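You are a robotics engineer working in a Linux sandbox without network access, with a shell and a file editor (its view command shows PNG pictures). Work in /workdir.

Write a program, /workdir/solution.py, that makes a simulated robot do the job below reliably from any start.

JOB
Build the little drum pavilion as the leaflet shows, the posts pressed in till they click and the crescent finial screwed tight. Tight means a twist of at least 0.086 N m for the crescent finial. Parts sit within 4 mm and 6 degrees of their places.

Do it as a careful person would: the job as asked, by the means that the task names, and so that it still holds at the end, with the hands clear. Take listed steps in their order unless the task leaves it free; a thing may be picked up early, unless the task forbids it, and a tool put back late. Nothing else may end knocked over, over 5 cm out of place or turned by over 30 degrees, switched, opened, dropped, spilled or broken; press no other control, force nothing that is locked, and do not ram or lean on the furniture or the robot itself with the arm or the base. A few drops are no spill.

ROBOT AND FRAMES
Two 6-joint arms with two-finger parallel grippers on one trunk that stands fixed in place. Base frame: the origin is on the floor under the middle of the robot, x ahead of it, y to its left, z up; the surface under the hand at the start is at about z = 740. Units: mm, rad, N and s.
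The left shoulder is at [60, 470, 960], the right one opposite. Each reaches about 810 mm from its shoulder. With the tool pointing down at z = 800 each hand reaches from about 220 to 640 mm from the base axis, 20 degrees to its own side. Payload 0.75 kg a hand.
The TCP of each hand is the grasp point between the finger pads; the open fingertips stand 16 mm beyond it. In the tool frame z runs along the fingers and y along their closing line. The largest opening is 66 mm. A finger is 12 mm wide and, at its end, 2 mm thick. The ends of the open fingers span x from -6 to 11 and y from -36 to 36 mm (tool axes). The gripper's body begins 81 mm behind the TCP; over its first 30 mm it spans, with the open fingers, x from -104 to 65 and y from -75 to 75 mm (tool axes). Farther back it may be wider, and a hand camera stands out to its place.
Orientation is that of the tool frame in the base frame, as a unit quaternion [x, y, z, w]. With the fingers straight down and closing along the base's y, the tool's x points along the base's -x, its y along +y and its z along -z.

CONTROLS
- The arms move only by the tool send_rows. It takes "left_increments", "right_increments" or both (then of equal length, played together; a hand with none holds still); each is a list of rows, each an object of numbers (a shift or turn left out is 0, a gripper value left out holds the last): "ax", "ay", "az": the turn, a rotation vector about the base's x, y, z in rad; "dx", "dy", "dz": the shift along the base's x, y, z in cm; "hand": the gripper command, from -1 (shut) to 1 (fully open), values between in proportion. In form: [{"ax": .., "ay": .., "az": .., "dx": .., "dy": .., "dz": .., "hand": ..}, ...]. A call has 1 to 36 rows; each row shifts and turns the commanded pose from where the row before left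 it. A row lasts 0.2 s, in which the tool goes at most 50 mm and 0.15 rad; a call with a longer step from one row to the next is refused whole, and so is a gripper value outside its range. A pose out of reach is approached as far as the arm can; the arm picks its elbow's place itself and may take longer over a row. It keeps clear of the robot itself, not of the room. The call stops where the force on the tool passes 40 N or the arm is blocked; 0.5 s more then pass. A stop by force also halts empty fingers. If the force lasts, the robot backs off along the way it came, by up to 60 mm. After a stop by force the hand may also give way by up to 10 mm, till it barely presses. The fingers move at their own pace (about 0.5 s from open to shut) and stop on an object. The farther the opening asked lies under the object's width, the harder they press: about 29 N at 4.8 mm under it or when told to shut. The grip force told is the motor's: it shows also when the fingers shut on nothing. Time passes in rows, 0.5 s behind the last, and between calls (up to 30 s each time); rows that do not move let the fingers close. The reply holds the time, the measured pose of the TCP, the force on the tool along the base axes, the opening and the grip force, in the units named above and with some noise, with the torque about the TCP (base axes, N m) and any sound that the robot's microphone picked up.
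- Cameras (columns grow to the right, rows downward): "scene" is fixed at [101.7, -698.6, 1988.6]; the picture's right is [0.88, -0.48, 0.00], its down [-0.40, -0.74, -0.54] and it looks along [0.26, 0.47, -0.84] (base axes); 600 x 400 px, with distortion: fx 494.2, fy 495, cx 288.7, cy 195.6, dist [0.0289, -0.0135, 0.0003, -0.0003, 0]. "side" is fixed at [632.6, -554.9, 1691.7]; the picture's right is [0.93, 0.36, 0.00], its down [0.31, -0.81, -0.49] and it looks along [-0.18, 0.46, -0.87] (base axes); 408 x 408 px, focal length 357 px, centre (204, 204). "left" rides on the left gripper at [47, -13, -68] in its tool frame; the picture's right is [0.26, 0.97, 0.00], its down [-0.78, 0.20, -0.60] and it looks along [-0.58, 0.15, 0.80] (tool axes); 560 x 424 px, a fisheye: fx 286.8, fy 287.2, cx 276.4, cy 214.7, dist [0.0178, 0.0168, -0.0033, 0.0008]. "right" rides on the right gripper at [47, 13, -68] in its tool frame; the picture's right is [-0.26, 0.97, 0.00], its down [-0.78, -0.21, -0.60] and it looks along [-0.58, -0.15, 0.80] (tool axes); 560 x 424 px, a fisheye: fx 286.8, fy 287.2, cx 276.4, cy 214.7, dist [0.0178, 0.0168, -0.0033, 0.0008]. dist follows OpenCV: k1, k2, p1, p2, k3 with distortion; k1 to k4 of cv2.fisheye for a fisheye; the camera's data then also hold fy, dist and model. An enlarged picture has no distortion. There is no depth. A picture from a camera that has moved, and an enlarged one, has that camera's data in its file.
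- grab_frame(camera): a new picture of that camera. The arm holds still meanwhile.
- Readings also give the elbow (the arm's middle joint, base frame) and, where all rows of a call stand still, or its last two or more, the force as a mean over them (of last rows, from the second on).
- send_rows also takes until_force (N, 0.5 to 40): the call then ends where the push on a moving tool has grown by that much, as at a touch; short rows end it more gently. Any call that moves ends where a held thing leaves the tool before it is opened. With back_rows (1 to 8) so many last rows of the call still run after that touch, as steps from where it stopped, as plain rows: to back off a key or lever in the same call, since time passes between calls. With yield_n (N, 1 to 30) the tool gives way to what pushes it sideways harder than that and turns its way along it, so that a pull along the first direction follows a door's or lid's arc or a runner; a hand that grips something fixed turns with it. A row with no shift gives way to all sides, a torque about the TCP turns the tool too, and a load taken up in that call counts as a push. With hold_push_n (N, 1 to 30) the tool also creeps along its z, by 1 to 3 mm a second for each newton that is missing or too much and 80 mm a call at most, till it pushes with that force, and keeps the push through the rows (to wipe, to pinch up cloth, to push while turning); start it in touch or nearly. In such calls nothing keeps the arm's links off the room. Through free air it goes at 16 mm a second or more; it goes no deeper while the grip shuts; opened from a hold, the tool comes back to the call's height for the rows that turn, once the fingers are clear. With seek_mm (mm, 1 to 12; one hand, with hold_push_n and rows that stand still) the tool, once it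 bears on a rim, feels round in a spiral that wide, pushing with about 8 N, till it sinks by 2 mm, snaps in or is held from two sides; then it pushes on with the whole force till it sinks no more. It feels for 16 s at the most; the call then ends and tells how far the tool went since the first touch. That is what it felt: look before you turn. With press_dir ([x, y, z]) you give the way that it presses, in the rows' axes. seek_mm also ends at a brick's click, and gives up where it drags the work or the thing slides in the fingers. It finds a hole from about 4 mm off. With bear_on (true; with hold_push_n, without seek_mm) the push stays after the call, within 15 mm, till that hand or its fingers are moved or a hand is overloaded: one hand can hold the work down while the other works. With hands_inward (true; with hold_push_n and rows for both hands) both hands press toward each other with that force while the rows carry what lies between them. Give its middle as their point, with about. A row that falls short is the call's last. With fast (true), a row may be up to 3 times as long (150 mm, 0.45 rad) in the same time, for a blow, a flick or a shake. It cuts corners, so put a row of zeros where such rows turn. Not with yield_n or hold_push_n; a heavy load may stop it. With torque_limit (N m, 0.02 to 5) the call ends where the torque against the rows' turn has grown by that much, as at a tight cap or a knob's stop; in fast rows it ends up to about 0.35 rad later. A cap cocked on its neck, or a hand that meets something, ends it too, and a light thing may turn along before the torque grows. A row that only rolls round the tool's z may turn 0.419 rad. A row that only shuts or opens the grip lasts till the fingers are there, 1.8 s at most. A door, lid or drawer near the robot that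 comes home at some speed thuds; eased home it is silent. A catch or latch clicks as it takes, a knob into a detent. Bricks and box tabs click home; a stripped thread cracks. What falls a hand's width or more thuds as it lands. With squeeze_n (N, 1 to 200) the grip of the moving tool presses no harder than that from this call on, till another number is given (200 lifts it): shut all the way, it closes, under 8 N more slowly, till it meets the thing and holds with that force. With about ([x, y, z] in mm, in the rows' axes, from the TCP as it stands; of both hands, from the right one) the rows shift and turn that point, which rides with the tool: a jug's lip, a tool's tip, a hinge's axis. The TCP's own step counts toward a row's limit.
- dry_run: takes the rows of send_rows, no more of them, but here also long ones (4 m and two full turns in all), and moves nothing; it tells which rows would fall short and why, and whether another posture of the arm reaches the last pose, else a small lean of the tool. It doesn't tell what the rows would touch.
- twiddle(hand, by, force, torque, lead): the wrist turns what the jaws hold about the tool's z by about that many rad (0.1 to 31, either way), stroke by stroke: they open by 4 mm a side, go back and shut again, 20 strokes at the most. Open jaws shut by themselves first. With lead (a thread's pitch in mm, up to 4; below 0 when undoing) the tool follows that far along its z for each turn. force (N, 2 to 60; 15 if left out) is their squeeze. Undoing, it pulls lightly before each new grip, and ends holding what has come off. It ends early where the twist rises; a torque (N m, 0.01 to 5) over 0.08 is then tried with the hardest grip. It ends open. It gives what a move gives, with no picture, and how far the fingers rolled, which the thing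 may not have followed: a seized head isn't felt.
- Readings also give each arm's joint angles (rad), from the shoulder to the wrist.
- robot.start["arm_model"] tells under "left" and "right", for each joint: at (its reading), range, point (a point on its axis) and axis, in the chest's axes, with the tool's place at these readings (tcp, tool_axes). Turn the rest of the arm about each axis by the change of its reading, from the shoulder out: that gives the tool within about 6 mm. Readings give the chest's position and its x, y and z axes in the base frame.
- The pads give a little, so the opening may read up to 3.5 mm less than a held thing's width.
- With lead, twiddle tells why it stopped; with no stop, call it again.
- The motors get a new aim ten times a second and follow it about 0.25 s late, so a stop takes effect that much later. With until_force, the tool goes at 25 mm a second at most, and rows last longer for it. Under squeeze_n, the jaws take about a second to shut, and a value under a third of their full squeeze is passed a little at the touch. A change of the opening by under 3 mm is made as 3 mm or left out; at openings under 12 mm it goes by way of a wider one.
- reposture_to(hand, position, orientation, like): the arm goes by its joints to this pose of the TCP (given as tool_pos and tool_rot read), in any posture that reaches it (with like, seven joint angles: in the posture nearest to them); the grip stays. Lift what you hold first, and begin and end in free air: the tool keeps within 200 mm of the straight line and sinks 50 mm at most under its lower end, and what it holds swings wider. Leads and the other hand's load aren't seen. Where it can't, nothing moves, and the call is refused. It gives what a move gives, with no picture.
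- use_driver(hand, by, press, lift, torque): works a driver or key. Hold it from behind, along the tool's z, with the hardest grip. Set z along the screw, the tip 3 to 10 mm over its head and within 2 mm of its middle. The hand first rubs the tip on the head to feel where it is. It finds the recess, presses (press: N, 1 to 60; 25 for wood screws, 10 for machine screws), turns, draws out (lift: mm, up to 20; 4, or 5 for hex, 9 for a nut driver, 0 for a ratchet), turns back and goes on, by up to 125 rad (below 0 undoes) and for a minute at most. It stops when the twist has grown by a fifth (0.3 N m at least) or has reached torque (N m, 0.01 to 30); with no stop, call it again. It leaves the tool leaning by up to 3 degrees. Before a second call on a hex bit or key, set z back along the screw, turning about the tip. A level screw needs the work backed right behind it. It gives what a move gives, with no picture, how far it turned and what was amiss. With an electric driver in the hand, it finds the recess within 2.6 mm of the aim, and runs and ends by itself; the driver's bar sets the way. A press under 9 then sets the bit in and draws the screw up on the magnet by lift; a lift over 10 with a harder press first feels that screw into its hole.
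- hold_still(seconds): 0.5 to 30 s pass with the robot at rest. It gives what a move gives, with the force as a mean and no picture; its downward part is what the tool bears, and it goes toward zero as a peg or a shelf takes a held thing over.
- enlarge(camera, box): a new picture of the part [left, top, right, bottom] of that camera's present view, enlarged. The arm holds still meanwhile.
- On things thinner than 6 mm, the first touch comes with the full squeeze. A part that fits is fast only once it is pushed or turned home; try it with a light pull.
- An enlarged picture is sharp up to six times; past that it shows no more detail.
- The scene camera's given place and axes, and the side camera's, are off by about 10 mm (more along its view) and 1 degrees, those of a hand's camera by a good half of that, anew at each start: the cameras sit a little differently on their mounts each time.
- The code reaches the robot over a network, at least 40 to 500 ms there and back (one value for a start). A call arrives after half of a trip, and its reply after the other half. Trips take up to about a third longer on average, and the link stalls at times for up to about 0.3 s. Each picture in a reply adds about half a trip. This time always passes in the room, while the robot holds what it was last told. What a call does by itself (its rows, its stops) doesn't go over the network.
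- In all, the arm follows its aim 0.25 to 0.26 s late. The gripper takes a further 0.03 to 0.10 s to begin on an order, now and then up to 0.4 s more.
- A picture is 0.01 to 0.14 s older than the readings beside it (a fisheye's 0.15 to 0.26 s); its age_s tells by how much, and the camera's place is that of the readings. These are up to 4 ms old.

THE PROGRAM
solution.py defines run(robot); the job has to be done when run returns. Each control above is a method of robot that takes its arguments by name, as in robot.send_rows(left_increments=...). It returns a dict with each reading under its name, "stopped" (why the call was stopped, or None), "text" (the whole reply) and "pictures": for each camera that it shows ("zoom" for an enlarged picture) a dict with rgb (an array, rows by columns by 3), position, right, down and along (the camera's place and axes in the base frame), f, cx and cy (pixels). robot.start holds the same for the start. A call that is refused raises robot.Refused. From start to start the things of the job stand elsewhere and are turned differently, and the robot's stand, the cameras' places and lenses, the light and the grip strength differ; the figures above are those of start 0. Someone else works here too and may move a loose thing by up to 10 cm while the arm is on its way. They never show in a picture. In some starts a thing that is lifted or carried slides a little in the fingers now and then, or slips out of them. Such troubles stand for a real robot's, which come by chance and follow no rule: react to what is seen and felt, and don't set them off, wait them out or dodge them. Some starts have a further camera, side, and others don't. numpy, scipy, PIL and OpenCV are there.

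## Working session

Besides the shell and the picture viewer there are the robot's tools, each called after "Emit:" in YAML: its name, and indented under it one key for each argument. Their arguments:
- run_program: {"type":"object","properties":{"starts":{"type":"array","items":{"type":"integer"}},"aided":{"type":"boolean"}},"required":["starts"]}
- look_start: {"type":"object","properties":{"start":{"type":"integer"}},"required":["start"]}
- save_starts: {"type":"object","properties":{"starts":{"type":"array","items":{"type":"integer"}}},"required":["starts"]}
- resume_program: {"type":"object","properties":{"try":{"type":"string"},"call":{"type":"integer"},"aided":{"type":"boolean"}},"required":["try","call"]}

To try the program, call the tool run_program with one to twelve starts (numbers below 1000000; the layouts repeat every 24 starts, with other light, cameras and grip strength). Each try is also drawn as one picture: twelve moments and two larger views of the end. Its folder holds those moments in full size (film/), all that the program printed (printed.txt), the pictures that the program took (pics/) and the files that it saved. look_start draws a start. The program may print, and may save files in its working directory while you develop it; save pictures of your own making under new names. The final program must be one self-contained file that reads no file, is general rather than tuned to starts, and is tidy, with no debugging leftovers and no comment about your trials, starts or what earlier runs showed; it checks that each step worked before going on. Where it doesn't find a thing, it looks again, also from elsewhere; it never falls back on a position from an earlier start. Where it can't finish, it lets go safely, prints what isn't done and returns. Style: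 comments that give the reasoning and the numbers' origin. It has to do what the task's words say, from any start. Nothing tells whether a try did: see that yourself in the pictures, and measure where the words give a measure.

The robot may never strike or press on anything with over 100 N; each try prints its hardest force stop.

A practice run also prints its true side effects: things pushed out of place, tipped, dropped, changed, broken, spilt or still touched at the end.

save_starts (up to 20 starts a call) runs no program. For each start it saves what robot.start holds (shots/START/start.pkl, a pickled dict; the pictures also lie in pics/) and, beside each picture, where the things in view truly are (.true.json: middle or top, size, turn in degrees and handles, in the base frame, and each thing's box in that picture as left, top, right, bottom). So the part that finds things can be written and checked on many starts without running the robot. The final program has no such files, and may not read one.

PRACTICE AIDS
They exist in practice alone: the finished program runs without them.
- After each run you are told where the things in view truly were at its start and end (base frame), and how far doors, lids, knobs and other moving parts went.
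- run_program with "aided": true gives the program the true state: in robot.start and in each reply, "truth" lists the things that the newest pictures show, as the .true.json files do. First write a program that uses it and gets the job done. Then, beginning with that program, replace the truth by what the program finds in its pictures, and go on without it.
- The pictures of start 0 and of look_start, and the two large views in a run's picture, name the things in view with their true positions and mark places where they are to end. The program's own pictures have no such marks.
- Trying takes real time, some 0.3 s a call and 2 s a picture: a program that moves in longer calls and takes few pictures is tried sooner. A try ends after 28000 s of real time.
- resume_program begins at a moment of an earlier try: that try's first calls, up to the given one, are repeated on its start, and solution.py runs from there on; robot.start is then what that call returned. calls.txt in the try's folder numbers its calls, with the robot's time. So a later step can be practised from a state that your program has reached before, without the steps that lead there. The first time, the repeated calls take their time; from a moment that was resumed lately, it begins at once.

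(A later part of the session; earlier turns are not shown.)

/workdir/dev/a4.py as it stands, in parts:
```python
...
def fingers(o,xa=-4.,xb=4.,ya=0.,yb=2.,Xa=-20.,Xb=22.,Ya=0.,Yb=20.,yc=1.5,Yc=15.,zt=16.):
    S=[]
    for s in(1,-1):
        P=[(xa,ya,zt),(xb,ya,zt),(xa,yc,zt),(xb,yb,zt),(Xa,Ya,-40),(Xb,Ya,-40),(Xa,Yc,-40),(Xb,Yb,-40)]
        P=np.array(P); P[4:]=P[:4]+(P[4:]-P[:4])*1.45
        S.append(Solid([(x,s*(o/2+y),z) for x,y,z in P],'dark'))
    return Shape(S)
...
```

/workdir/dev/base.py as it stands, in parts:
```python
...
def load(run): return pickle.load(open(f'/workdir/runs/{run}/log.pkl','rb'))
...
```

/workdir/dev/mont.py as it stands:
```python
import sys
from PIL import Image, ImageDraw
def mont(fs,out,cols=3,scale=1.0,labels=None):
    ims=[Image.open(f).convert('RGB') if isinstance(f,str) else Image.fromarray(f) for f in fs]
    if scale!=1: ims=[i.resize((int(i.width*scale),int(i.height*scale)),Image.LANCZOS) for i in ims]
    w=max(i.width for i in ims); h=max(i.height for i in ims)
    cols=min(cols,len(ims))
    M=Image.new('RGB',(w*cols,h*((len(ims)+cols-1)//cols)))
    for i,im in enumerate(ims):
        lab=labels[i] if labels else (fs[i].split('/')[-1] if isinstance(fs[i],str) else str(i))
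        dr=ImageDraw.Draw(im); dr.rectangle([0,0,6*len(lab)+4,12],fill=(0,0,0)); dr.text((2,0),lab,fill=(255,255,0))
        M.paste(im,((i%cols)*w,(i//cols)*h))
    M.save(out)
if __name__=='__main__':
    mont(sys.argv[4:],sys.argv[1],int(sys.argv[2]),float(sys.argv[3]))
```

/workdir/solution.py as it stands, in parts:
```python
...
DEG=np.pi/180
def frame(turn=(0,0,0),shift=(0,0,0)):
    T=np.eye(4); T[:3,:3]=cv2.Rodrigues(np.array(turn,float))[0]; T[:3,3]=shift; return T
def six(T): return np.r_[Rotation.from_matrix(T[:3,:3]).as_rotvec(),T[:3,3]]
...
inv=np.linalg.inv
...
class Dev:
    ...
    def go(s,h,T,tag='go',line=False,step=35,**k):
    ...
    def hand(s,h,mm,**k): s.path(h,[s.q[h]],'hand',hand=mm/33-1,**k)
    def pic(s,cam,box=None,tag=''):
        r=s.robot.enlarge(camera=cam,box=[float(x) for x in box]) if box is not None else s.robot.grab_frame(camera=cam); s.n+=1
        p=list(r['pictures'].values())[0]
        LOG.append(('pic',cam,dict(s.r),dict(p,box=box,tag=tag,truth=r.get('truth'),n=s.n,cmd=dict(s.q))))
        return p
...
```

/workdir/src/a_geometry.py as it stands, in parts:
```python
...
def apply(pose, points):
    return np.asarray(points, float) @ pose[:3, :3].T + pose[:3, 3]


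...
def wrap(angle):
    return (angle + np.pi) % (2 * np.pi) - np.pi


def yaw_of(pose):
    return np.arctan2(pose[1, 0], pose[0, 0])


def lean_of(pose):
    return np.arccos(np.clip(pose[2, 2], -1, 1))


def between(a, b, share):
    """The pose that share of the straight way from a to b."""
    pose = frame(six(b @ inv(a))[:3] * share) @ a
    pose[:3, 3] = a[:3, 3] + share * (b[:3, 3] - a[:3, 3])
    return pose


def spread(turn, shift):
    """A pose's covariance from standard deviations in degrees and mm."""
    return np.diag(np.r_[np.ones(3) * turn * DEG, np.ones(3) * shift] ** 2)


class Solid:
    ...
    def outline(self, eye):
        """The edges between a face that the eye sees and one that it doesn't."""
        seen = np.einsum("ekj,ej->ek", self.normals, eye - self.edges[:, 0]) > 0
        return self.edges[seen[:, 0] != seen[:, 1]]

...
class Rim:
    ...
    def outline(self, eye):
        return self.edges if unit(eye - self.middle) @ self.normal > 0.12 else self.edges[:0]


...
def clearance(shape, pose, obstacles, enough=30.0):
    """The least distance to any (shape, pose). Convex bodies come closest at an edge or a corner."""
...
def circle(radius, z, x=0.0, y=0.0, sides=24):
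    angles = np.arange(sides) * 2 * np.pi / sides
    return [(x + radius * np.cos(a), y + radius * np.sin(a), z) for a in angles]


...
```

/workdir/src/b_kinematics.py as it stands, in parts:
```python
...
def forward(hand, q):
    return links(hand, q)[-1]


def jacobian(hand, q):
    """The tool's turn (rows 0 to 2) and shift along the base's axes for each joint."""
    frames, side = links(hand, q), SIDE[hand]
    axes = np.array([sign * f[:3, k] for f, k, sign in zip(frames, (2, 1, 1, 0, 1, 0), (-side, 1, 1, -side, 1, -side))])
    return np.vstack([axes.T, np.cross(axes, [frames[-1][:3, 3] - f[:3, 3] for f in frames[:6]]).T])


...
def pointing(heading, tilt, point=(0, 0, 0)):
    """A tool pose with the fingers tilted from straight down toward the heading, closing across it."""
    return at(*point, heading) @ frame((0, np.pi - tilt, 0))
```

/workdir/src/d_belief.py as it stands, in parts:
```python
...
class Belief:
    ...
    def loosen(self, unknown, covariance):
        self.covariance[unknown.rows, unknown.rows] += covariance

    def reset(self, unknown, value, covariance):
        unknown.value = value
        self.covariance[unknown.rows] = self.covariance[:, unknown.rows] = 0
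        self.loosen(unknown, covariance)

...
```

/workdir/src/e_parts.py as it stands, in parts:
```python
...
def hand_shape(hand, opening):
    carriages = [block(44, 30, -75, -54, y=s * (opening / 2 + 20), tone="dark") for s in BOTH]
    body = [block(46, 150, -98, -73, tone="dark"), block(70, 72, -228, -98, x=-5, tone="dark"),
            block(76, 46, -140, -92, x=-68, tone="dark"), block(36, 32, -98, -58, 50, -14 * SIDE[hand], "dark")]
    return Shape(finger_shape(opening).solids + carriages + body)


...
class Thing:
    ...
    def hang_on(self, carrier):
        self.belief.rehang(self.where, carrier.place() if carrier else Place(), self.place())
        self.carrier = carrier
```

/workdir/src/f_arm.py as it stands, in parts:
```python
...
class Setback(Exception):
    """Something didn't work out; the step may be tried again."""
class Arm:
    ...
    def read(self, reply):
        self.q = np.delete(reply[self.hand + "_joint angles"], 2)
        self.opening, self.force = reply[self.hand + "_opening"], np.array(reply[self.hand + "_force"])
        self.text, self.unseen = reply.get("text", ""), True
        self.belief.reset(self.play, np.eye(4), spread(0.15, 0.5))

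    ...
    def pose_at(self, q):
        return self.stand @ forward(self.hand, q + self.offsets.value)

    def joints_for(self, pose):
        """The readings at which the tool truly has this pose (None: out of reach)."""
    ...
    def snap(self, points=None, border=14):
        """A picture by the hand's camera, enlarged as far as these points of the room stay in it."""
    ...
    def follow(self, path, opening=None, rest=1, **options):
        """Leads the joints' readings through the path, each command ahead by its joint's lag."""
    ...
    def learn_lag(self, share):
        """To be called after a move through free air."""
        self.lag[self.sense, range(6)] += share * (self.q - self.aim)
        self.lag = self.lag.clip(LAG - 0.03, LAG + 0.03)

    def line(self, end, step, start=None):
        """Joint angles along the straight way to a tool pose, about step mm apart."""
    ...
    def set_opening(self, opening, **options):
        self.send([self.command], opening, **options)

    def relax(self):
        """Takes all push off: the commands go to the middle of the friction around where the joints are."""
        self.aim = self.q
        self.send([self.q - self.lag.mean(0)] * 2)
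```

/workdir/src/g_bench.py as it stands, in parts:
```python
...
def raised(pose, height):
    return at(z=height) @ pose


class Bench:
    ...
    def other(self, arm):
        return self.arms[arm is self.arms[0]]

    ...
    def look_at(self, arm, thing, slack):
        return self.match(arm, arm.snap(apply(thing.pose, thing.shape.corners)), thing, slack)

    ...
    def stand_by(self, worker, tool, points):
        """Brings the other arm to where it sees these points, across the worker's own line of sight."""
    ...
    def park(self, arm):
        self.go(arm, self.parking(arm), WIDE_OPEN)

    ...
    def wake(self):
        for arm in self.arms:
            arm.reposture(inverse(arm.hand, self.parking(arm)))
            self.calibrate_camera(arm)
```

```bash
cd /workdir && cat > src/h_handling.py <<'EOF'
# ---------------------------------------------------------------------------
# Handling: choosing a grip, picking up, lining up by sight, lowering, letting go
# ---------------------------------------------------------------------------
TILTS = np.arange(0, 51, 5) * DEG
STANDOFF = 45  # the hand comes in and leaves over this length, along its fingers
HOVER = 3  # the gap under a part while it is lined up


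def grip_pose(kind, point, heading, tilt):
    """The tool's pose in the part's frame."""
    return pointing(heading, tilt, point) @ at(*(kind.deep * UP - PAD))


def twins_of(kind, pose):
    count = kind.twins or len(ANY_WAY)
    return [pose @ at(yaw=2 * np.pi * k / count) for k in range(count)]


class Handler(Bench):
    def hold_cost(self, arm, tool, opening, obstacles):
        """How bad it is to have the hand there and to come and go: by the arm's strain and the room left."""
        poses = [tool, tool @ at(z=-STANDOFF), raised(tool, 25)]
        strain = max(arm.strain(pose) for pose in poses)
        if strain == np.inf:
            return strain
        room = min(clearance(hand_shape(arm.hand, opening), pose, obstacles, 16) for pose in poses)
        return strain + ((16 - room) / 6) ** 2 if room > -1 else np.inf

    def choose_grip(self, thing, seat):
        """The arm and the grip that suit both where the part is and its seat."""
        kind, pose, obstacles = thing.kind, thing.pose, self.obstacles(thing)
        options = []
        for arm, point, tilt in product(self.arms, kind.grips, TILTS):
            grips = [grip_pose(kind, point, heading, tilt) for heading in kind.headings]
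            taking = [self.hold_cost(arm, pose @ grip, kind.opening, obstacles) for grip in grips]
            for k in np.argsort(taking)[:1 if kind.twins == 0 else 3]:
                if taking[k] < np.inf:
                    leaving = min(self.hold_cost(arm, twin @ grips[k], kind.opening, obstacles)
                                  for twin in twins_of(kind, seat))
                    # The nearer to its foot a part is held, the less it swivels in the fingers.
                    options.append((taking[k] + leaving + norm(point) / 40 + 3 * (tilt - 10 * DEG) ** 2, arm, grips[k]))
        if not options or min(option[0] for option in options) == np.inf:
            raise Setback(f"no grip for the {kind.name}")
        return min(options, key=lambda option: option[0])[1:]

    def pick(self, thing, seat):
        kind = thing.kind
        arm, grip = self.choose_grip(thing, seat)
        self.go(arm, thing.pose @ grip @ at(z=-STANDOFF), kind.opening)
        for back in (STANDOFF / 2, 0, 0, 0):
            if not self.look_at(arm, thing, ON_TABLE):
                raise Setback(f"the {kind.name} isn't where it was")
            if norm(six(inv(arm.pose) @ thing.pose @ grip)[3:] / (1.2, 0.8, 1.2)) < 1:
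                break
            arm.follow(arm.line(thing.pose @ grip @ at(z=-back), 8))
            arm.learn_lag(0.6)
        arm.set_opening(0)
        if not -4 < arm.opening - kind.width < 2:
            raise Setback(f"the fingers didn't close on the {kind.name}")
        thing.hang_on(arm)
        arm.held = thing
        self.belief.loosen(thing.where, spread(2, 1.5))
        arm.follow(arm.line(raised(arm.pose_at(arm.aim), 25), 5))
        self.check_hold(arm)
        return arm

    def check_hold(self, arm):
        if not self.look_at(arm, arm.held, IN_HAND):
            raise Setback(f"the {arm.held.kind.name} isn't seen in the hand")

    def best_twin(self, arm, seat):
        thing = arm.held
        twins, obstacles = twins_of(thing.kind, seat), self.obstacles(thing)
        costs = [self.hold_cost(arm, twin @ inv(thing.where.value), thing.kind.opening, obstacles) for twin in twins]
        if min(costs) == np.inf:
            raise Setback(f"the {thing.kind.name} can't be put in as it is held")
        return inv(seat) @ twins[np.argmin(costs)]

    def watch(self, arm, supports, points):
        """Both cameras measure the held part and what it goes onto, each in one picture."""
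        seen = []
        self.belief.loosen(arm.held.where, spread(0.15, 0.15))
        for eye in (arm, self.other(arm)):
            picture = eye.snap(np.vstack([points, apply(arm.held.pose, arm.held.shape.corners)]))
            seen.append([self.match(eye, picture, thing, slack)
                         for thing, slack in [(thing, ON_TABLE) for thing in supports] + [(arm.held, IN_HAND)]])
        return np.any(seen, 0)

    def line_up(self, arm, supports, seat, points):
        """Brings the held part just over its seat, a function that gives the seat's pose as now believed.

        Every correction backs off and comes down again. So each joint ends at the same side of its
        friction each time, the one from which it will follow the way down at once.
        """
        thing = arm.held
        height = thing.kind.depth + HOVER

        def tool(above):
            return raised(seat(), height + above) @ inv(thing.where.value) @ inv(arm.play.value)

        self.stand_by(arm, tool(0), points)
        self.go(arm, tool(18))
        for attempt in range(7):
            self.watch(arm, supports, points)
            miss = self.miss(thing, raised(seat(), height))
            if attempt:
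                arm.learn_lag(0.9)
                if miss[0] < thing.kind.play * (0.7 + 0.1 * attempt) and abs(miss[1]) < 1.5:
                    return
            path = arm.line(tool(0), 3, tool(7))
            arm.follow([2 * path[0] - path[1] - 0.003 * np.sign(path[-1] - path[0])] * 2 + path)
        raise Setback(f"the {thing.kind.name} can't be lined up")

    @staticmethod
    def miss(thing, pose):
        """How far the part's foot is off the pose: sideways, upward, and its lean."""
        off = inv(pose) @ thing.pose
        foot = thing.shape.points[thing.shape.points[:, 2] < thing.shape.points[:, 2].min() + 1]
        if not thing.kind.twins:
            foot = foot.mean(0, keepdims=True)
        shifts = apply(off, foot) - foot
        return norm(shifts[:, :2], axis=1).max(), shifts[:, 2].mean(), lean_of(off)

    def lower(self, arm, seat):
        """Lowers the lined-up part. The arm is soft, so a part that lands on the rim is pressed only lightly."""
        thing = arm.held
        for height in (thing.kind.depth - 4, -1.5):
            arm.follow(arm.line(raised(seat(), height) @ inv(thing.where.value), 2.5))
            if self.miss(thing, seat())[1] > max(height, 0) + 2.5:
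                return False
        return True

    def let_go(self, arm, carrier):
        thing, arm.held = arm.held, None
        arm.relax()
        thing.hang_on(carrier)
        self.belief.loosen(thing.where, spread(1.5, 1))
        arm.set_opening(thing.kind.opening)
        arm.follow(arm.line(arm.pose_at(arm.aim) @ at(z=-STANDOFF), 7))
EOF
cat > src/k_job.py <<'EOF'
class Builder(Handler):
    def drag_base(self, poses):
        """Pinches the bridge between the slots and drags the base along the poses, as far as one grip reaches."""
        options = []
        for arm, heading, tilt in product(self.arms, BASE.headings, np.arange(-10, 41, 10) * DEG):
            grip = grip_pose(BASE, BASE.grips[0], heading, tilt)
            strains = np.array([max(arm.strain(pose @ grip), arm.strain(pose @ grip @ at(z=-STANDOFF))) for pose in poses])
            count = np.argmax(np.r_[strains, np.inf] > 3)
            if count:
                options.append((strains[:count].max() + 2 * tilt ** 2 - count, arm, grip, count))
        _, arm, grip, count = min(options, key=lambda option: option[0])
        base = self.base
        self.park(self.other(arm))
        self.go(arm, base.pose @ grip @ at(z=-STANDOFF), BASE.opening)
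        for back in (16, 14, 0):
            if not self.match(arm, arm.snap(), base, ON_TABLE):
                raise Setback("the base isn't where it was")
            arm.follow(arm.line(base.pose @ grip @ at(z=-back), 6))
            arm.learn_lag(0.6)
        arm.set_opening(0)
        path = []
        for a, b in zip([base.pose] + poses[1:count], poses[1:count]):
            path += arm.line(b @ grip, 20, a @ grip)
        arm.follow(path)
        arm.relax()
        end = arm.pose @ inv(grip)
        self.belief.reset(base.where, at(*end[:2, 3], BASE_TOP, yaw_of(end)), ON_TABLE)
        arm.set_opening(BASE.opening)
        arm.follow(arm.line(arm.pose_at(arm.aim) @ at(z=-STANDOFF), 7))
        self.match(arm, arm.snap(), base, ON_TABLE)

    def put(self, thing, local, supports=None):
        base = self.base
        arm = self.pick(thing, base.pose @ local)
        local = local @ self.best_twin(arm, base.pose @ local)

        def seat():
            return base.pose @ local

        points = apply(seat(), circle(12, thing.kind.depth + 2, sides=6) + [(0, 0, thing.kind.depth + 20)])
        for attempt in range(3):
            self.line_up(arm, supports or [base], seat, points)
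            done = self.lower(arm, seat)
            self.watch(arm, supports or [base], points)
            print(thing.kind.name, 'lowered', done, self.miss(thing, seat()))
            if self.miss(thing, seat())[1] < thing.kind.depth - 2:
                break
        if thing.kind is POST:
            q = arm.q
            for force in (6, 12, 18, 24, 30):
                push = jacobian(arm.hand, q)[5] * -force / STIFFNESS
                arm.follow([arm.joints_for(seat() @ inv(thing.where.value)) + push], rest=2)
                if 'click' in arm.text:
                    break
            self.watch(arm, supports or [base], points)
            print(thing.kind.name, 'pressed', force, self.miss(thing, seat()))
        self.let_go(arm, base)
        for eye in (arm, self.other(arm)):
            self.look_at(eye, thing, IN_HAND)
        print(thing.kind.name, 'left', self.miss(thing, seat()))
EOF
cat > dev/shim.py <<'EOF'


# ======================= development shim =======================
import sys, time, pickle, traceback, os, builtins
cv2.setNumThreads(1)
np.set_printoptions(suppress=True, linewidth=220, precision=1, floatmode='fixed')
class D: n=0; clock=0; truth=None; bench=None; out=None; rec=[]; last=None; pic=None; t0=0; draw=True
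def log(*a): builtins.print(*[('%.2f'%x if isinstance(x,float) else np.array(x) if isinstance(x,tuple) else x) for x in a],file=D.out)
def print(*a):
    a=[('%.2f'%x if isinstance(x,float) else '(%.1f %.1f %.1fdeg)'%(x[0],x[1],x[2]/DEG) if isinstance(x,tuple) else x) for x in a]
    log('>>>',*a); builtins.print(D.n,*a)
def sixd(T): x=six(T); x[:3]/=DEG; return x
def flush():
    if D.pic is not None and D.draw: cv2.imwrite('v%04d.jpg'%D.pic[0],D.pic[1][...,::-1],[1,88])
    D.pic=None
class Spy:
    def __init__(s,robot): s.r=robot; s.start=robot.start; s.Refused=robot.Refused; D.rec.append(('start',{},dict(robot.start))); D.truth=robot.start.get('truth')
    def __getattr__(s,name):
        def call(**k):
            try: r=getattr(s.r,name)(**k)
            except s.Refused as e: log('REFUSED',name,e); D.rec.append((name,k,str(e))); raise
            D.n+=1; D.clock=r.get('clock',D.clock)
            D.rec.append((name,k,dict(r,pictures={c:{a:b for a,b in p.items() if a!='rgb'} for c,p in (r.get('pictures') or {}).items()})))
            if r.get('pictures'):
                flush(); D.truth=r.get('truth'); D.pic=(D.n,np.array(list(r['pictures'].values())[0]['rgb']).copy())
            else:
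                h=k.get('hand') or ('left' if 'left_increments' in k else 'right')
                f=sys._getframe(1); names=[]
                while f and len(names)<5: names.append(f.f_code.co_name); f=f.f_back
                log('#%d t%.0f'%(D.n,D.clock),h[0],'/'.join([n for n in names if n not in('send','follow')][:2]),len(k.get(h+'_increments',())),'p',np.array(r[h+'_tool_pos']),'F',np.array(r[h+'_force']),'M',r[h+'_moment'],'o',str(r[h+'_opening']),str(r[h+'_gripper_force']),r.get('stopped') or '',
                    [l for l in r['text'].split('\n') if not l.startswith(('left_','right_','chest','clock'))] or '')
            return r
        return call
_learn=Belief.learn; _match=Bench.match; _fit=Fit.__init__; _lag=Arm.learn_lag
def fit(s,*a,**k): _fit(s,*a,**k); D.fits.append(s)
D.fits=[]; Fit.__init__=fit
def true_of(thing):
    c=[t for t in D.truth or () if t['name'].split()[-1]==thing.kind.name]
    if not c: return ''
    m=apply(thing.pose,thing.shape.middle); t=min(c,key=lambda t:norm(m-t['centre']))
    return 'true%s y%d T%d err%s'%(np.array(t['centre']).astype(int),t['yaw'],t['tilt'],m-t['centre'])
def match(s,arm,picture,thing,*a,**k):
    D.fits=[]; before=inv(arm.eye().pose)@thing.pose; ok=_match(s,arm,picture,thing,*a,**k)
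    for f,c in zip(D.fits,((0,255,255) if ok else (255,0,0),(0,255,0) if ok else (255,0,255))):
        if D.pic and len(f.outline.points):
            for u in f.outline.pixels: cv2.circle(D.pic[1],tuple(int(v) for v in np.rint(u*16)),12,c,-1,cv2.LINE_AA,4)
    log('  v%d'%D.n,arm.hand[0],thing.kind.name,'ok' if ok else 'NO',' '.join('%.2f/%d/%.1f'%(f.support,f.count,getattr(f,'surprise',0)) for f in D.fits),'d',sixd(inv(before)@inv(arm.eye().pose)@thing.pose),true_of(thing))
    return ok
Bench.match=match
def lag(s,*a):
    log('    err',(s.q-s.aim)*1e3,'tip',(forward(s.hand,s.q)-forward(s.hand,s.aim))[:3,3],'lag',(s.q-s.command)*1e3,''.join('-+'[k] for k in s.sense),'q',np.array2string(s.q,precision=2)); _lag(s,*a)
Arm.learn_lag=lag
_run=globals().get('run')
def run(robot):
    D.out=open('out.txt','w',buffering=1); D.t0=time.time()
    try: (globals().get('trial') or _run)(Spy(robot))
    except Exception: print(traceback.format_exc()[-900:])
    finally:
        flush(); pickle.dump(D.rec,open('rec.pkl','wb')); log('real',D.t0,time.time()-D.t0,'cpu',time.process_time())
EOF
cat > dev/aid.py <<'EOF'
KINDS={k.name:k for k in(BASE,CRADLE,DRUM,PLAQUE,BEATER,POST,BEAM,ROOF,DOME,FINIAL)}
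def from_truth(b,truth):
    for t in truth:
        k=KINDS[t['name'].split()[-1]]; T=at(*t['centre'],t['yaw']*DEG)@at(*-k.shape.middle)
        if k is PLAQUE:
            R=at(*t['centre'][:2],TRAY_TOP,t['yaw']*DEG)@at(-60,100); b.add(RACKS,R,spread(.1,1))
            for kk,p in RACKED: b.add(kk,R@p,spread((1.5,1.5,1),(2,2,.3)))
        elif k is BASE: b.base=b.add(k,T,spread((.05,.05,.4),(.4,.4,.05)))
        elif k not in(CRADLE,BEATER,POST): b.add(k,T,spread((1,1,1),(1,1,.5)))
    print([t.kind.name for t in b.things])
EOF
cat > dev/t1.py <<'EOF'
def trial(robot):
    b=Builder(robot); b.wake()
    T={(t['name'],tuple(t['centre'])):t for t in robot.start['truth']+robot.grab_frame(camera='scene')['truth']}
    from_truth(b,T.values())
    of=lambda k:[t for t in b.things if t.kind is k]
    for arm in b.arms:
        b.match(arm,arm.snap(),b.base,ON_TABLE); b.look_at(arm,b.base,ON_TABLE)
        for t in (of(DRUM)+of(CRADLE)[:1] if arm.hand=='left' else of(ROOF)): b.look_at(arm,t,ON_TABLE)
    R=of(RACKS)[0].pose; goal=at(R[0,3]-110,b.base.pose[1,3]+10,BASE_TOP,-np.pi/2)
    for i in range(3):
        S=b.base.pose; d=wrap(yaw_of(goal)-yaw_of(S))
        if abs(d)<8*DEG and norm((S-goal)[:3,3])<20: break
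        poses=[S@at(yaw=a) for a in np.linspace(0,d,int(abs(d)/.17)+2)]; poses+=[between(poses[-1],goal,s) for s in(.25,.5,.75,1)]
        b.drag_base(poses); print('base',sixd(b.base.pose))
    for t,x in zip(of(CRADLE),(23,-23)): b.put(t,at(x,0,-10))
    b.put(of(DRUM)[0],at(0,0,72.6))
    b.put(of(PLAQUE)[0],at(0,-59,-10))
    for t,x in zip(of(BEATER),(98,-98)): b.put(t,at(x,-60,-10))
    for t,(x,y) in zip(of(POST),((75,36),(75,-36),(-75,36),(-75,-36))): b.put(t,at(x,y,-13))
    for t,y in zip(of(BEAM),(36,-36)): b.put(t,at(0,y,112),[b.base]+of(POST))
    arm=b.pick(of(ROOF)[0],b.base.pose@at(0,0,120)); o=b.other(arm)
    b.go(arm,pointing(np.pi/2,30*DEG,(*b.base.pose[:2,3]-(60,60),1090)))
    b.go(o,pointing(-np.pi/2,70*DEG,(b.base.pose[0,3]-60,b.base.pose[1,3]+200,900)))
    o.snap(); o.snap(apply(of(ROOF)[0].pose,ROOF.shape.corners))
EOF
cat > mk.sh <<'EOF'
#!/bin/bash
# mk.sh            -> final file;  mk.sh shim [aid t1 ...] -> with dev additions
cd /workdir
python3 - "$@" <<'PY'
import glob,sys
s='\n\n'.join(open(f).read() for f in sorted(glob.glob('src/[a-y]_*.py')))
for n in sys.argv[1:]: s+='\n'+open(f'dev/{n}.py').read()
compile(s,'solution.py','exec'); open('solution.py','w').write(s)
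PY
EOF
chmod +x mk.sh; ./mk.sh shim aid t1; export OMP_NUM_THREADS=1 OPENBLAS_NUM_THREADS=1; python3 -c "
import time;t=time.time();import solution;print(time.time()-t)
import pickle,numpy as np
A=[[pickle.load(open(f'shots/{s}/start.pkl','rb'))[h+'_tool_pos'] for h in('left','right')] for s in range(20)];print(np.min(A,0),np.max(A,0))"
```

```text
0.5625152587890625
[[ 261.4   68.7  979.8]
 [ 275.8 -310.2  956.7]] [[ 452.0  349.7 1080.7]
 [ 451.3  -37.9 1085.7]]
```

Emit:
run_program:
  starts: [8]
  aided: true

```text
start 8: the program ran to its end; ended at 86 s after 60 calls; force stops 0; side effects: bedug cradle1 is still touched; bedug cradle1 does not stay where it was left; picture: runs/009_start8/film.png
truly, at the start (base frame, mm): drum stand base middle [390.0, -5.0, 753.0], turned -18.0 degrees; drum cradle middle [465.0, 387.0, 783.0], turned -89.0 degrees; drum cradle middle [466.0, 327.0, 783.0], turned -89.0 degrees; little drum middle [316.0, 403.0, 774.0], turned 23.0 degrees; front plaque middle [351.0, 239.0, 768.0], turned -89.0 degrees; drum beater middle [468.0, 262.0, 785.0], turned -89.0 degrees; drum beater middle [469.0, 212.0, 785.0], turned -89.0 degrees; roof beam middle [303.0, -277.0, 754.0], turned -89.0 degrees; roof beam middle [355.0, -276.0, 754.0], turned -89.0 degrees; little roof middle [518.0, -273.0, 794.0], turned -89.0 degrees; little dome middle [418.0, -236.0, 761.0], turned 6.0 degrees; dark post middle [562.0, 394.0, 819.0], turned -89.0 degrees; dark post middle [564.0, 339.0, 819.0], turned -89.0 degrees; dark post middle [565.0, 284.0, 819.0], turned -89.0 degrees; dark post middle [566.0, 229.0, 819.0], turned -89.0 degrees; crescent finial middle [404.0, -297.0, 765.0], turned 45.0 degrees
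truly, at the end (base frame, mm): drum stand base middle [357.0, -4.0, 753.0], turned -92.0 degrees; drum cradle middle [465.0, 387.0, 783.0], turned -89.0 degrees; drum cradle middle [358.0, -26.0, 806.0], turned -90.0 degrees; little drum middle [316.0, 403.0, 775.0], turned 23.0 degrees; front plaque middle [351.0, 239.0, 768.0], turned -89.0 degrees; drum beater middle [468.0, 262.0, 785.0], turned -89.0 degrees; drum beater middle [469.0, 212.0, 785.0], turned -89.0 degrees; roof beam middle [303.0, -277.0, 754.0], turned -89.0 degrees; roof beam middle [355.0, -276.0, 754.0], turned -89.0 degrees; little roof middle [518.0, -273.0, 794.0], turned -89.0 degrees; little dome middle [418.0, -236.0, 761.0], turned 6.0 degrees; dark post middle [562.0, 394.0, 819.0], turned -89.0 degrees; dark post middle [564.0, 339.0, 819.0], turned -89.0 degrees; dark post middle [565.0, 284.0, 819.0], turned -89.0 degrees; dark post middle [566.0, 230.0, 819.0], turned -89.0 degrees; crescent finial middle [404.0, -297.0, 765.0], turned 45.0 degrees
7 ['base', 'drum', 'tray with the racks', 'plaque', 'cradle', 'cradle', 'beater', 'beater', 'post', 'post', 'post', 'post', 'beam', 'beam', 'roof', 'dome', 'finial']
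28 base [ -0.0   0.0 -91.7 355.7  -3.3 766.0]
60 Traceback (most recent call last):
  File "solution.py", line 1269, in run
    try: (globals().get('trial') or _run)(Spy(robot))
         ~~~~~~~~~~~~~~~~~~~~~~~~~~~~~~~~^^^^^^^^^^^^
  File "solution.py", line 1299, in trial
    for t,x in zip(of(CRADLE),(23,-23)): b.put(t,at(x,0,-10))
                                         ~~~~~^^^^^^^^^^^^^^^
  File "solution.py", line 1194, in put
    self.line_up(arm, supports or [base], seat, points)
    ~~~~~~~~~~~~^^^^^^^^^^^^^^^^^^^^^^^^^^^^^^^^^^^^^^^
  File "solution.py", line 1123, in line_up
    raise Setback(f"the {thing.kind.name} can't be lined up")
<run_path>.Setback: the cradle can't be lined up
```

```bash
cd /workdir && cut -c1-200 runs/009_start8/out.txt | grep -v "^  File\|^    [a-df-z~ ]" | sed 's/  */ /g'
```

```text
#1 t1 l reposture/wake 0 p [ 351.4 298.4 1062.2] F [ 4.6 -3.4 3.2] M [0.07, 0.07, -0.01] o 65.9 0.0 
#4 t4 r reposture/wake 0 p [ 351.8 -299.3 1062.3] F [5.3 2.8 1.6] M [-0.15, 0.15, 0.01] o 65.9 0.1 
>>> ['base', 'drum', 'tray with the racks', 'plaque', 'cradle', 'cradle', 'beater', 'beater', 'post', 'post', 'post', 'post', 'beam', 'beam', 'roof', 'dome', 'finial']
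 v8 l base ok 0.96/183/1.5 d [ -2.8 1.2 -1.7 -21.3 -21.3 11.0] true[390 -5 753] y-18 T0 err[0.0 0.0 0.0]
 v9 l base ok 0.99/145/1.4 d [-0.4 0.4 -0.1 -0.3 0.3 0.6] true[390 -5 753] y-18 T0 err[0.0 0.0 0.0]
 v10 l drum ok 0.70/119/0.7 0.71/120/0.5 d [-0.0 0.5 -0.1 1.6 0.4 0.8] true[316 403 774] y23 T0 err[0.1 0.5 0.0]
 v11 l cradle ok 0.66/101/0.5 0.75/114/0.7 d [ 0.2 1.1 0.4 -2.1 -0.4 -0.2] true[466 327 783] y-89 T0 err[ 0.5 0.5 -0.3]
 v12 r base ok 0.99/168/0.9 d [ -1.7 -1.3 1.2 6.3 -13.5 -14.9] true[390 -5 753] y-18 T0 err[ 0.0 -0.1 0.0]
 v13 r base ok 0.99/134/1.5 d [-0.4 -0.3 -0.1 0.1 -0.5 1.0] true[390 -5 753] y-18 T0 err[ 0.0 -0.1 0.0]
 v14 r roof ok 0.85/152/0.6 0.85/152/0.5 d [-0.5 -0.1 0.1 0.4 0.2 1.1] true[ 518 -273 794] y-89 T0 err[ 0.6 -0.1 0.1]
#15 t12 l go/park 6 p [ 344.7 300.8 1073.5] F [ 2.4 -1.1 -0.6] M [-0.01, -0.12, 0.04] o 65.9 0.0 ["left joints allow a turn about the tool's z of: [3.142, -2.793]"]
 err [ -2.3 -14.0 6.1 3.2 -2.6 -1.2] tip [-1.9 1.2 2.9] lag [-0.8 22.0 6.1 0.2 -3.6 1.8] --+++- q [ 0.50 -0.09 1.63 0.06 1.60 0.12]
#16 t16 r go/drag_base 16 p [387.4 -10.5 814.4] F [-3.9 -7.1 1.2] M [-0.13, 0.1, 0.0] o 41.0 0.1 ["right joints allow a turn about the tool's z of: [3.316, -2.618]"]
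 err [ 1.9 5.1 -4.7 0.9 3.8 -0.6] tip [-1.0 0.7 -1.6] lag [-0.6 10.1 7.3 -2.1 10.8 2.4] ++-+-- q [ 0.95 0.80 1.16 0.02 1.03 -0.36]
 v17 r base ok 0.94/151/0.5 d [-0.2 0.0 -0.0 1.5 -0.7 0.3] true[390 -5 753] y-18 T0 err[-0.0 -0.1 -0.0]
#18 t19 r drag_base/trial 6 p [390.6 -6.5 788.3] F [-2.7 -4.4 2.9] M [-0.16, 0.09, 0.02] o 41.0 0.1 ["right joints allow a turn about the tool's z of: [3.316, -2.618]"]
 err [ 1.7 0.8 -2.6 0.3 2.6 -1.5] tip [-0.7 0.7 0.2] lag [ 0.1 8.4 7.1 -2.3 11.5 1.2] ++-+-- q [ 0.95 0.86 1.14 0.02 0.99 -0.36]
 v19 r base ok 0.93/138/0.5 d [-0.1 -0.0 -0.0 0.2 -0.1 0.3] true[390 -5 753] y-18 T0 err[-0.0 -0.1 -0.0]
#20 t21 r drag_base/trial 3 p [391.5 -5.2 787.5] F [-1.8 -2.0 1.3] M [-0.12, 0.16, -0.02] o 41.0 0.1 ["right joints allow a turn about the tool's z of: [3.316, -2.618]"]
 err [ 1.6 -2.0 0.3 0.7 -5.2 -2.0] tip [-0.1 1.6 1.2] lag [ 1.0 6.1 8.4 3.7 5.3 -5.0] ++---+ q [ 0.95 0.86 1.14 0.02 0.98 -0.36]
 v21 r base ok 0.95/138/0.3 d [-0.1 -0.0 -0.0 0.0 -0.1 0.1] true[390 -5 753] y-18 T0 err[-0.0 -0.1 -0.0]
#22 t23 r drag_base/trial 5 p [390.5 -5.8 769.9] F [-4.5 -5.8 1.8] M [-0.16, 0.12, 0.01] o 41.0 0.2 ["right joints allow a turn about the tool's z of: [3.316, -2.618]"]
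 err [ 0.2 0.9 7.8 4.3 -4.8 -0.2] tip [-1.7 -1.0 -2.7] lag [ 0.6 7.7 16.1 1.9 2.5 -4.4] ++-+-+ q [ 0.95 0.90 1.13 0.02 0.96 -0.36]
#23 t24 r set_opening/drag_base 1 p [391.0 -6.1 769.9] F [-4.8 -4.9 3.7] M [-0.03, 0.18, 0.02] o 34.6 33.6 ["right joints allow a turn about the tool's z of: [3.316, -2.618]"]
#24 t30 r drag_base/trial 22 p [359.2 -4.4 771.6] F [ 8.5 8.9 -4.4] M [-0.27, 0.19, -0.09] o 34.8 32.7 ["right joints allow a turn about the tool's z of: [1.745, -4.189]"]
#25 t31 r relax/drag_base 2 p [359.2 -4.3 771.7] F [-4.0 -7.8 -3.2] M [0.25, -0.27, 0.1] o 34.6 32.8 ["right joints allow a turn about the tool's z of: [1.745, -4.189]"]
#26 t32 r set_opening/drag_base 1 p [360.1 -3.7 773.6] F [-2.6 -6.0 -0.4] M [0.16, -0.07, 0.03] o 40.7 0.1 ["right joints allow a turn about the tool's z of: [1.745, -4.189]"]
#27 t35 r drag_base/trial 9 p [352.5 -4.4 812.9] F [ 0.4 0.5 -4.0] M [0.18, -0.11, 0.06] o 40.7 0.2 ["right joints allow a turn about the tool's z of: [1.745, -4.189]"]
 v28 r base ok 0.87/142/0.5 d [-0.1 -0.0 0.2 -0.5 1.4 -0.4] true[357 -4 753] y-92 T0 err[-1.3 0.7 -0.0]
>>> base [ -0.0 0.0 -91.7 355.7 -3.3 766.0]
#29 t39 l go/pick 13 p [457.9 327.6 844.1] F [0.8 0.0 2.0] M [0.01, 0.15, 0.06] o 23.9 0.0 ["left joints allow a turn about the tool's z of: [3.491, -2.618]"]
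 err [ 4.9 -0.8 -3.3 -5.0 0.1 2.3] tip [ 0.8 -1.8 1.2] lag [ 5.2 4.2 -0.3 -2.0 7.1 -0.7] -++--+ q [ 0.37 0.34 1.89 -0.07 0.78 0.44]
 v30 l cradle ok 0.74/101/1.7 0.76/104/1.6 d [-0.1 -0.5 -0.1 0.0 2.1 -0.5] true[466 327 783] y-89 T0 err[ 0.6 0.5 -0.3]
#31 t42 l pick/put 5 p [462.8 330.0 818.7] F [-6.0 0.6 1.2] M [0.08, 0.07, -0.02] o 23.9 0.1 ["left joints allow a turn about the tool's z of: [3.491, -2.618]"]
 err [ 1.8 2.9 1.8 3.1 -3.0 -4.2] tip [-0.9 -1.0 -1.6] lag [ 4.6 7.5 13.8 1.7 4.1 -1.8] -+-+-- q [ 0.35 0.40 1.89 -0.06 0.72 0.42]
 v32 l cradle ok 0.77/106/1.2 0.78/109/1.1 d [ 0.0 -0.3 -0.1 0.6 -0.1 0.1] true[466 327 783] y-89 T0 err[ 0.7 0.5 -0.3]
#33 t44 l pick/put 5 p [468.7 332.1 798.3] F [-4.3 0.9 1.4] M [0.0, 0.13, 0.02] o 23.9 0.0 ["left joints allow a turn about the tool's z of: [3.491, -2.618]"]
 err [-4.0 1.1 -0.7 6.6 -6.0 -6.9] tip [ 1.4 0.4 -0.2] lag [-0.1 7.4 12.4 7.1 -0.7 -8.8] -+---+ q [ 0.34 0.46 1.88 -0.06 0.66 0.42]
 v34 l cradle ok 0.82/102/1.3 0.82/102/1.0 d [ 0.1 -0.3 0.1 0.5 0.5 -0.1] true[466 327 783] y-89 T0 err[ 0.7 0.5 -0.3]
#35 t46 l set_opening/pick 1 p [469.1 332.1 798.3] F [-3.4 1.0 1.3] M [0.0, 0.16, 0.08] o 8.9 33.3 ["left joints allow a turn about the tool's z of: [3.491, -2.618]"]
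#36 t48 l pick/put 8 p [467.0 331.2 823.0] F [ 0.1 -0.3 -5.0] M [-0.01, -0.16, -0.05] o 8.9 32.6 ["left joints allow a turn about the tool's z of: [3.491, -2.618]"]
 v37 l cradle ok 0.77/111/2.8 0.75/107/1.5 d [-2.6 -3.0 0.8 3.1 -4.0 2.6] true[465 327 808] y-89 T0 err[-3.1 -1.2 1.1]
#38 t55 r go/stand_by 25 p [ 429.4 -251.4 872.3] F [ 4.7 1.3 -2.3] M [-0.15, -0.14, -0.09] o 65.5 0.0 ["right joints allow a turn about the tool's z of: [5.236, -0.698]"]
 err [-0.0 -8.0 1.1 -9.7 -2.6 3.9] tip [ 0.3 -1.4 1.7] lag [ 1.5 28.0 1.1 -9.5 -3.6 5.7] --+++- q [ 0.20 0.56 1.65 0.80 1.36 -2.22]
#39 t61 l go/line_up 19 p [350.8 -18.9 830.9] F [-4.9 9.6 -0.1] M [-0.12, -0.08, -0.02] o 8.9 33.1 ["left joints allow a turn about the tool's z of: [4.014, -1.92]"]
 err [ 2.0 2.2 4.5 -0.1 -5.8 6.0] tip [-1.2 -0.3 -2.5] lag [-0.5 9.2 17.1 0.4 -8.1 5.9] ++-++- q [ 1.09 0.87 0.97 -0.17 1.25 1.08]
 v40 l base ok 0.95/191/1.8 d [0.1 0.4 0.1 0.9 8.8 2.5] true[357 -4 753] y-92 T0 err[-1.0 0.6 -0.0]
 v40 l cradle ok 0.37/51/1.5 0.74/93/2.0 d [ 2.2 2.2 -0.7 -3.0 4.0 -1.0] true[347 -24 816] y-92 T3 err[-0.0 -0.1 -0.5]
 v41 r base ok 1.00/149/0.9 d [ 0.1 0.1 -0.1 -1.1 2.3 1.4] true[357 -4 753] y-92 T0 err[-0.7 0.7 0.0]
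 v41 r cradle ok 0.80/172/0.6 0.77/165/0.8 d [ 0.1 0.0 -0.0 0.1 0.0 0.1] true[347 -24 816] y-92 T3 err[ 0.1 -0.0 -0.4]
#42 t64 l line_up/put 6 p [360.5 -21.9 819.1] F [ 1.3 -1.9 2.7] M [0.16, 0.01, 0.03] o 8.9 33.1 ["left joints allow a turn about the tool's z of: [4.014, -1.92]"]
 v43 l base ok 0.97/151/0.7 d [ 0.1 0.1 -0.1 -0.1 0.0 0.1] true[357 -4 753] y-92 T0 err[-0.7 0.7 0.0]
 v43 l cradle ok 0.92/121/1.3 d [-0.1 -0.2 -0.1 0.2 -0.1 0.0] true[356 -27 803] y-92 T0 err[ 0.0 -0.4 0.2]
 v44 r base ok 1.00/251/0.3 d [-0.0 -0.0 0.0 0.0 0.0 -0.0] true[357 -4 753] y-92 T0 err[-0.7 0.7 0.0]
 v44 r cradle ok 0.62/152/1.1 0.54/73/1.2 d [ 0.1 0.0 -0.0 -0.3 -0.0 -0.2] true[356 -27 803] y-92 T0 err[ 0.0 -0.3 0.2]
 err [ 0.1 4.5 -7.0 0.4 2.0 1.4] tip [ 0.3 -0.9 -0.5] lag [-1.4 12.6 -5.6 4.9 3.6 -4.6] +++--+ q [ 1.06 0.91 0.93 -0.12 1.23 1.05]
#45 t68 l line_up/put 7 p [359.8 -20.2 817.7] F [ 0.8 -1.6 1.2] M [0.05, 0.15, 0.01] o 8.9 33.0 ["left joints allow a turn about the tool's z of: [4.014, -1.92]"]
 v46 l base ok 0.95/172/0.5 d [ 0.0 0.1 -0.0 0.2 0.1 0.3] true[357 -4 753] y-92 T0 err[-0.7 0.7 0.0]
 v46 l cradle ok 0.64/84/0.8 0.69/96/1.7 d [-0.1 0.1 0.0 -0.1 -0.1 -0.0] true[356 -26 802] y-91 T0 err[-0.7 0.3 -0.4]
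 v47 r base ok 1.00/255/1.3 d [-0.0 0.0 0.0 -0.1 -0.0 0.0] true[357 -4 753] y-92 T0 err[-0.7 0.7 0.0]
 v47 r cradle ok 0.60/141/1.1 0.59/140/0.4 d [ 0.1 0.0 -0.0 -0.1 -0.1 0.2] true[355 -26 801] y-91 T0 err[0.3 0.3 0.8]
 err [-0.2 4.2 -1.6 0.2 0.8 3.8] tip [-0.1 0.3 -2.0] lag [-1.6 16.4 -6.5 5.0 4.3 -0.9] +++--+ q [ 1.06 0.91 0.94 -0.12 1.24 1.06]
#48 t71 l line_up/put 7 p [359.1 -20.4 816.8] F [ 1.8 -2.7 1.3] M [0.09, 0.08, 0.01] o 8.9 33.2 ["left joints allow a turn about the tool's z of: [4.014, -1.92]"]
 v49 l base ok 0.96/164/0.5 d [ 0.0 0.1 -0.0 0.1 0.2 -0.1] true[357 -4 753] y-92 T0 err[-0.7 0.7 0.0]
 v49 l cradle ok 0.70/92/0.8 0.76/104/0.7 d [-0.1 0.0 0.0 -0.0 -0.1 -0.1] true[355 -26 801] y-92 T0 err[-0.5 0.2 -0.3]
 v50 r base ok 1.00/214/0.9 d [ 0.0 0.0 -0.0 0.0 0.0 0.0] true[357 -4 753] y-92 T0 err[-0.7 0.6 0.0]
 v50 r cradle ok 0.57/135/1.3 0.69/159/1.9 d [ 1.4 -3.6 -2.4 3.3 1.4 0.5] true[355 -26 801] y-92 T0 err[ 0.0 -0.9 0.1]
 err [ 0.6 3.9 3.0 0.9 -3.1 -3.5] tip [-0.8 0.4 -3.1] lag [-1.0 19.9 -3.3 5.8 1.0 -4.9] +++--+ q [ 1.06 0.91 0.94 -0.12 1.23 1.05]
#51 t75 l line_up/put 7 p [359.5 -20.7 821.4] F [ 1.7 -3.5 2.5] M [0.09, 0.15, 0.04] o 8.9 32.6 ["left joints allow a turn about the tool's z of: [4.014, -1.92]"]
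 v52 l base ok 0.95/157/0.4 d [ 0.0 0.1 -0.0 0.1 -0.0 -0.1] true[357 -4 753] y-92 T0 err[-0.7 0.6 0.0]
 v52 l cradle ok 0.62/85/3.6 0.64/87/1.0 d [-1.4 1.8 0.7 -1.9 -1.4 -0.4] true[355 -25 805] y-89 T4 err[-0.0 -0.5 0.4]
 v53 r base ok 1.00/143/0.7 d [ 0.0 -0.0 -0.0 0.0 0.0 -0.0] true[357 -4 753] y-92 T0 err[-0.7 0.6 0.0]
 v53 r cradle ok 0.82/195/1.7 0.83/204/0.6 d [ 0.2 0.2 0.2 -0.2 0.3 0.0] true[355 -25 805] y-89 T4 err[ 0.1 -0.4 0.4]
 err [ 0.8 -11.2 15.4 -2.1 -10.6 7.7] tip [-0.2 0.2 1.9] lag [-0.3 8.3 11.8 3.6 -9.2 3.2] +++--+ q [ 1.07 0.97 0.81 -0.13 1.36 1.09]
#54 t78 l line_up/put 7 p [359.9 -21.1 819.6] F [ 2.0 -4.4 1.5] M [0.12, 0.06, 0.02] o 8.9 33.2 ["left joints allow a turn about the tool's z of: [4.014, -1.92]"]
 v55 l base ok 0.97/167/0.4 d [ 0.0 0.0 -0.0 0.2 0.0 0.0] true[357 -4 753] y-92 T0 err[-0.7 0.5 0.0]
 v55 l cradle ok 0.58/80/0.7 0.73/106/1.1 d [-1.1 -1.2 -0.5 1.4 -2.1 0.9] true[356 -26 803] y-90 T2 err[-2.0 -1.2 1.5]
 v56 r base ok 0.99/245/0.8 d [-0.0 -0.0 0.0 0.0 -0.0 0.0] true[357 -4 753] y-92 T0 err[-0.7 0.5 0.0]
 v56 r cradle NO 0.23/53/1.0 0.53/73/2.1 d [ 0.0 0.0 -0.0 -0.0 0.0 0.0] true[356 -26 803] y-90 T2 err[-2.0 -1.2 1.5]
 err [ -0.0 8.0 -15.3 1.4 13.6 -4.8] tip [ 0.0 -0.3 -0.1] lag [-0.4 17.4 -5.1 5.2 5.4 -2.3] +++--+ q [ 1.07 0.94 0.86 -0.13 1.31 1.07]
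#57 t82 l line_up/put 7 p [360.7 -18.8 817.4] F [ 1.7 -4.0 0.8] M [0.12, 0.12, 0.06] o 8.9 32.7 ["left joints allow a turn about the tool's z of: [4.014, -1.92]"]
 v58 l base ok 0.97/249/0.3 d [ 0.0 0.0 -0.0 0.0 0.1 0.1] true[357 -4 753] y-92 T0 err[-0.7 0.5 0.0]
 v58 l cradle ok 0.52/71/0.7 0.63/94/1.4 d [-0.8 -2.2 0.1 2.8 -1.7 0.8] true[357 -24 802] y-90 T3 err[-3.0 -2.4 1.6]
 v59 r base ok 0.96/241/1.0 d [ 0.0 -0.0 -0.0 -0.0 0.0 -0.0] true[357 -4 753] y-92 T0 err[-0.7 0.5 0.0]
 v59 r cradle NO 0.07/16/0.1 0.48/110/2.7 d [ 0.0 0.0 -0.0 0.0 0.0 0.0] true[357 -24 802] y-90 T3 err[-2.9 -2.4 1.6]
 err [-0.5 -6.2 15.4 -1.9 -8.7 1.0] tip [-0.2 1.6 -0.9] lag [-0.9 10.4 11.8 3.2 -4.6 -0.8] +++--+ q [ 1.07 0.94 0.88 -0.16 1.30 1.10]
#60 t86 l line_up/put 7 p [361.5 -20.9 821.6] F [ 0.7 -1.4 1.5] M [0.1, 0.12, 0.03] o 8.9 32.7 ["left joints allow a turn about the tool's z of: [4.014, -1.92]"]
>>> Traceback (most recent call last):
<run_path>.Setback: the cradle can't be lined up

real 1798072100.63 131.88 cpu 9.44
```

```bash
cd /workdir && cat > v.sh <<'EOF'
#!/bin/bash
# v.sh run cols scale n...
cd /workdir; r=$(ls -d runs/$1 runs/$1_* 2>/dev/null| head -1); c=$2; s=$3; shift 3
python3 dev/mont.py tmp/a.png $c $s $(for n in "$@"; do printf "$r/v%04d.jpg " $n; done)
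EOF
chmod +x v.sh; ./v.sh 009 3 0.9 34 37 40 44 46 50
```

```text
(no output)
```

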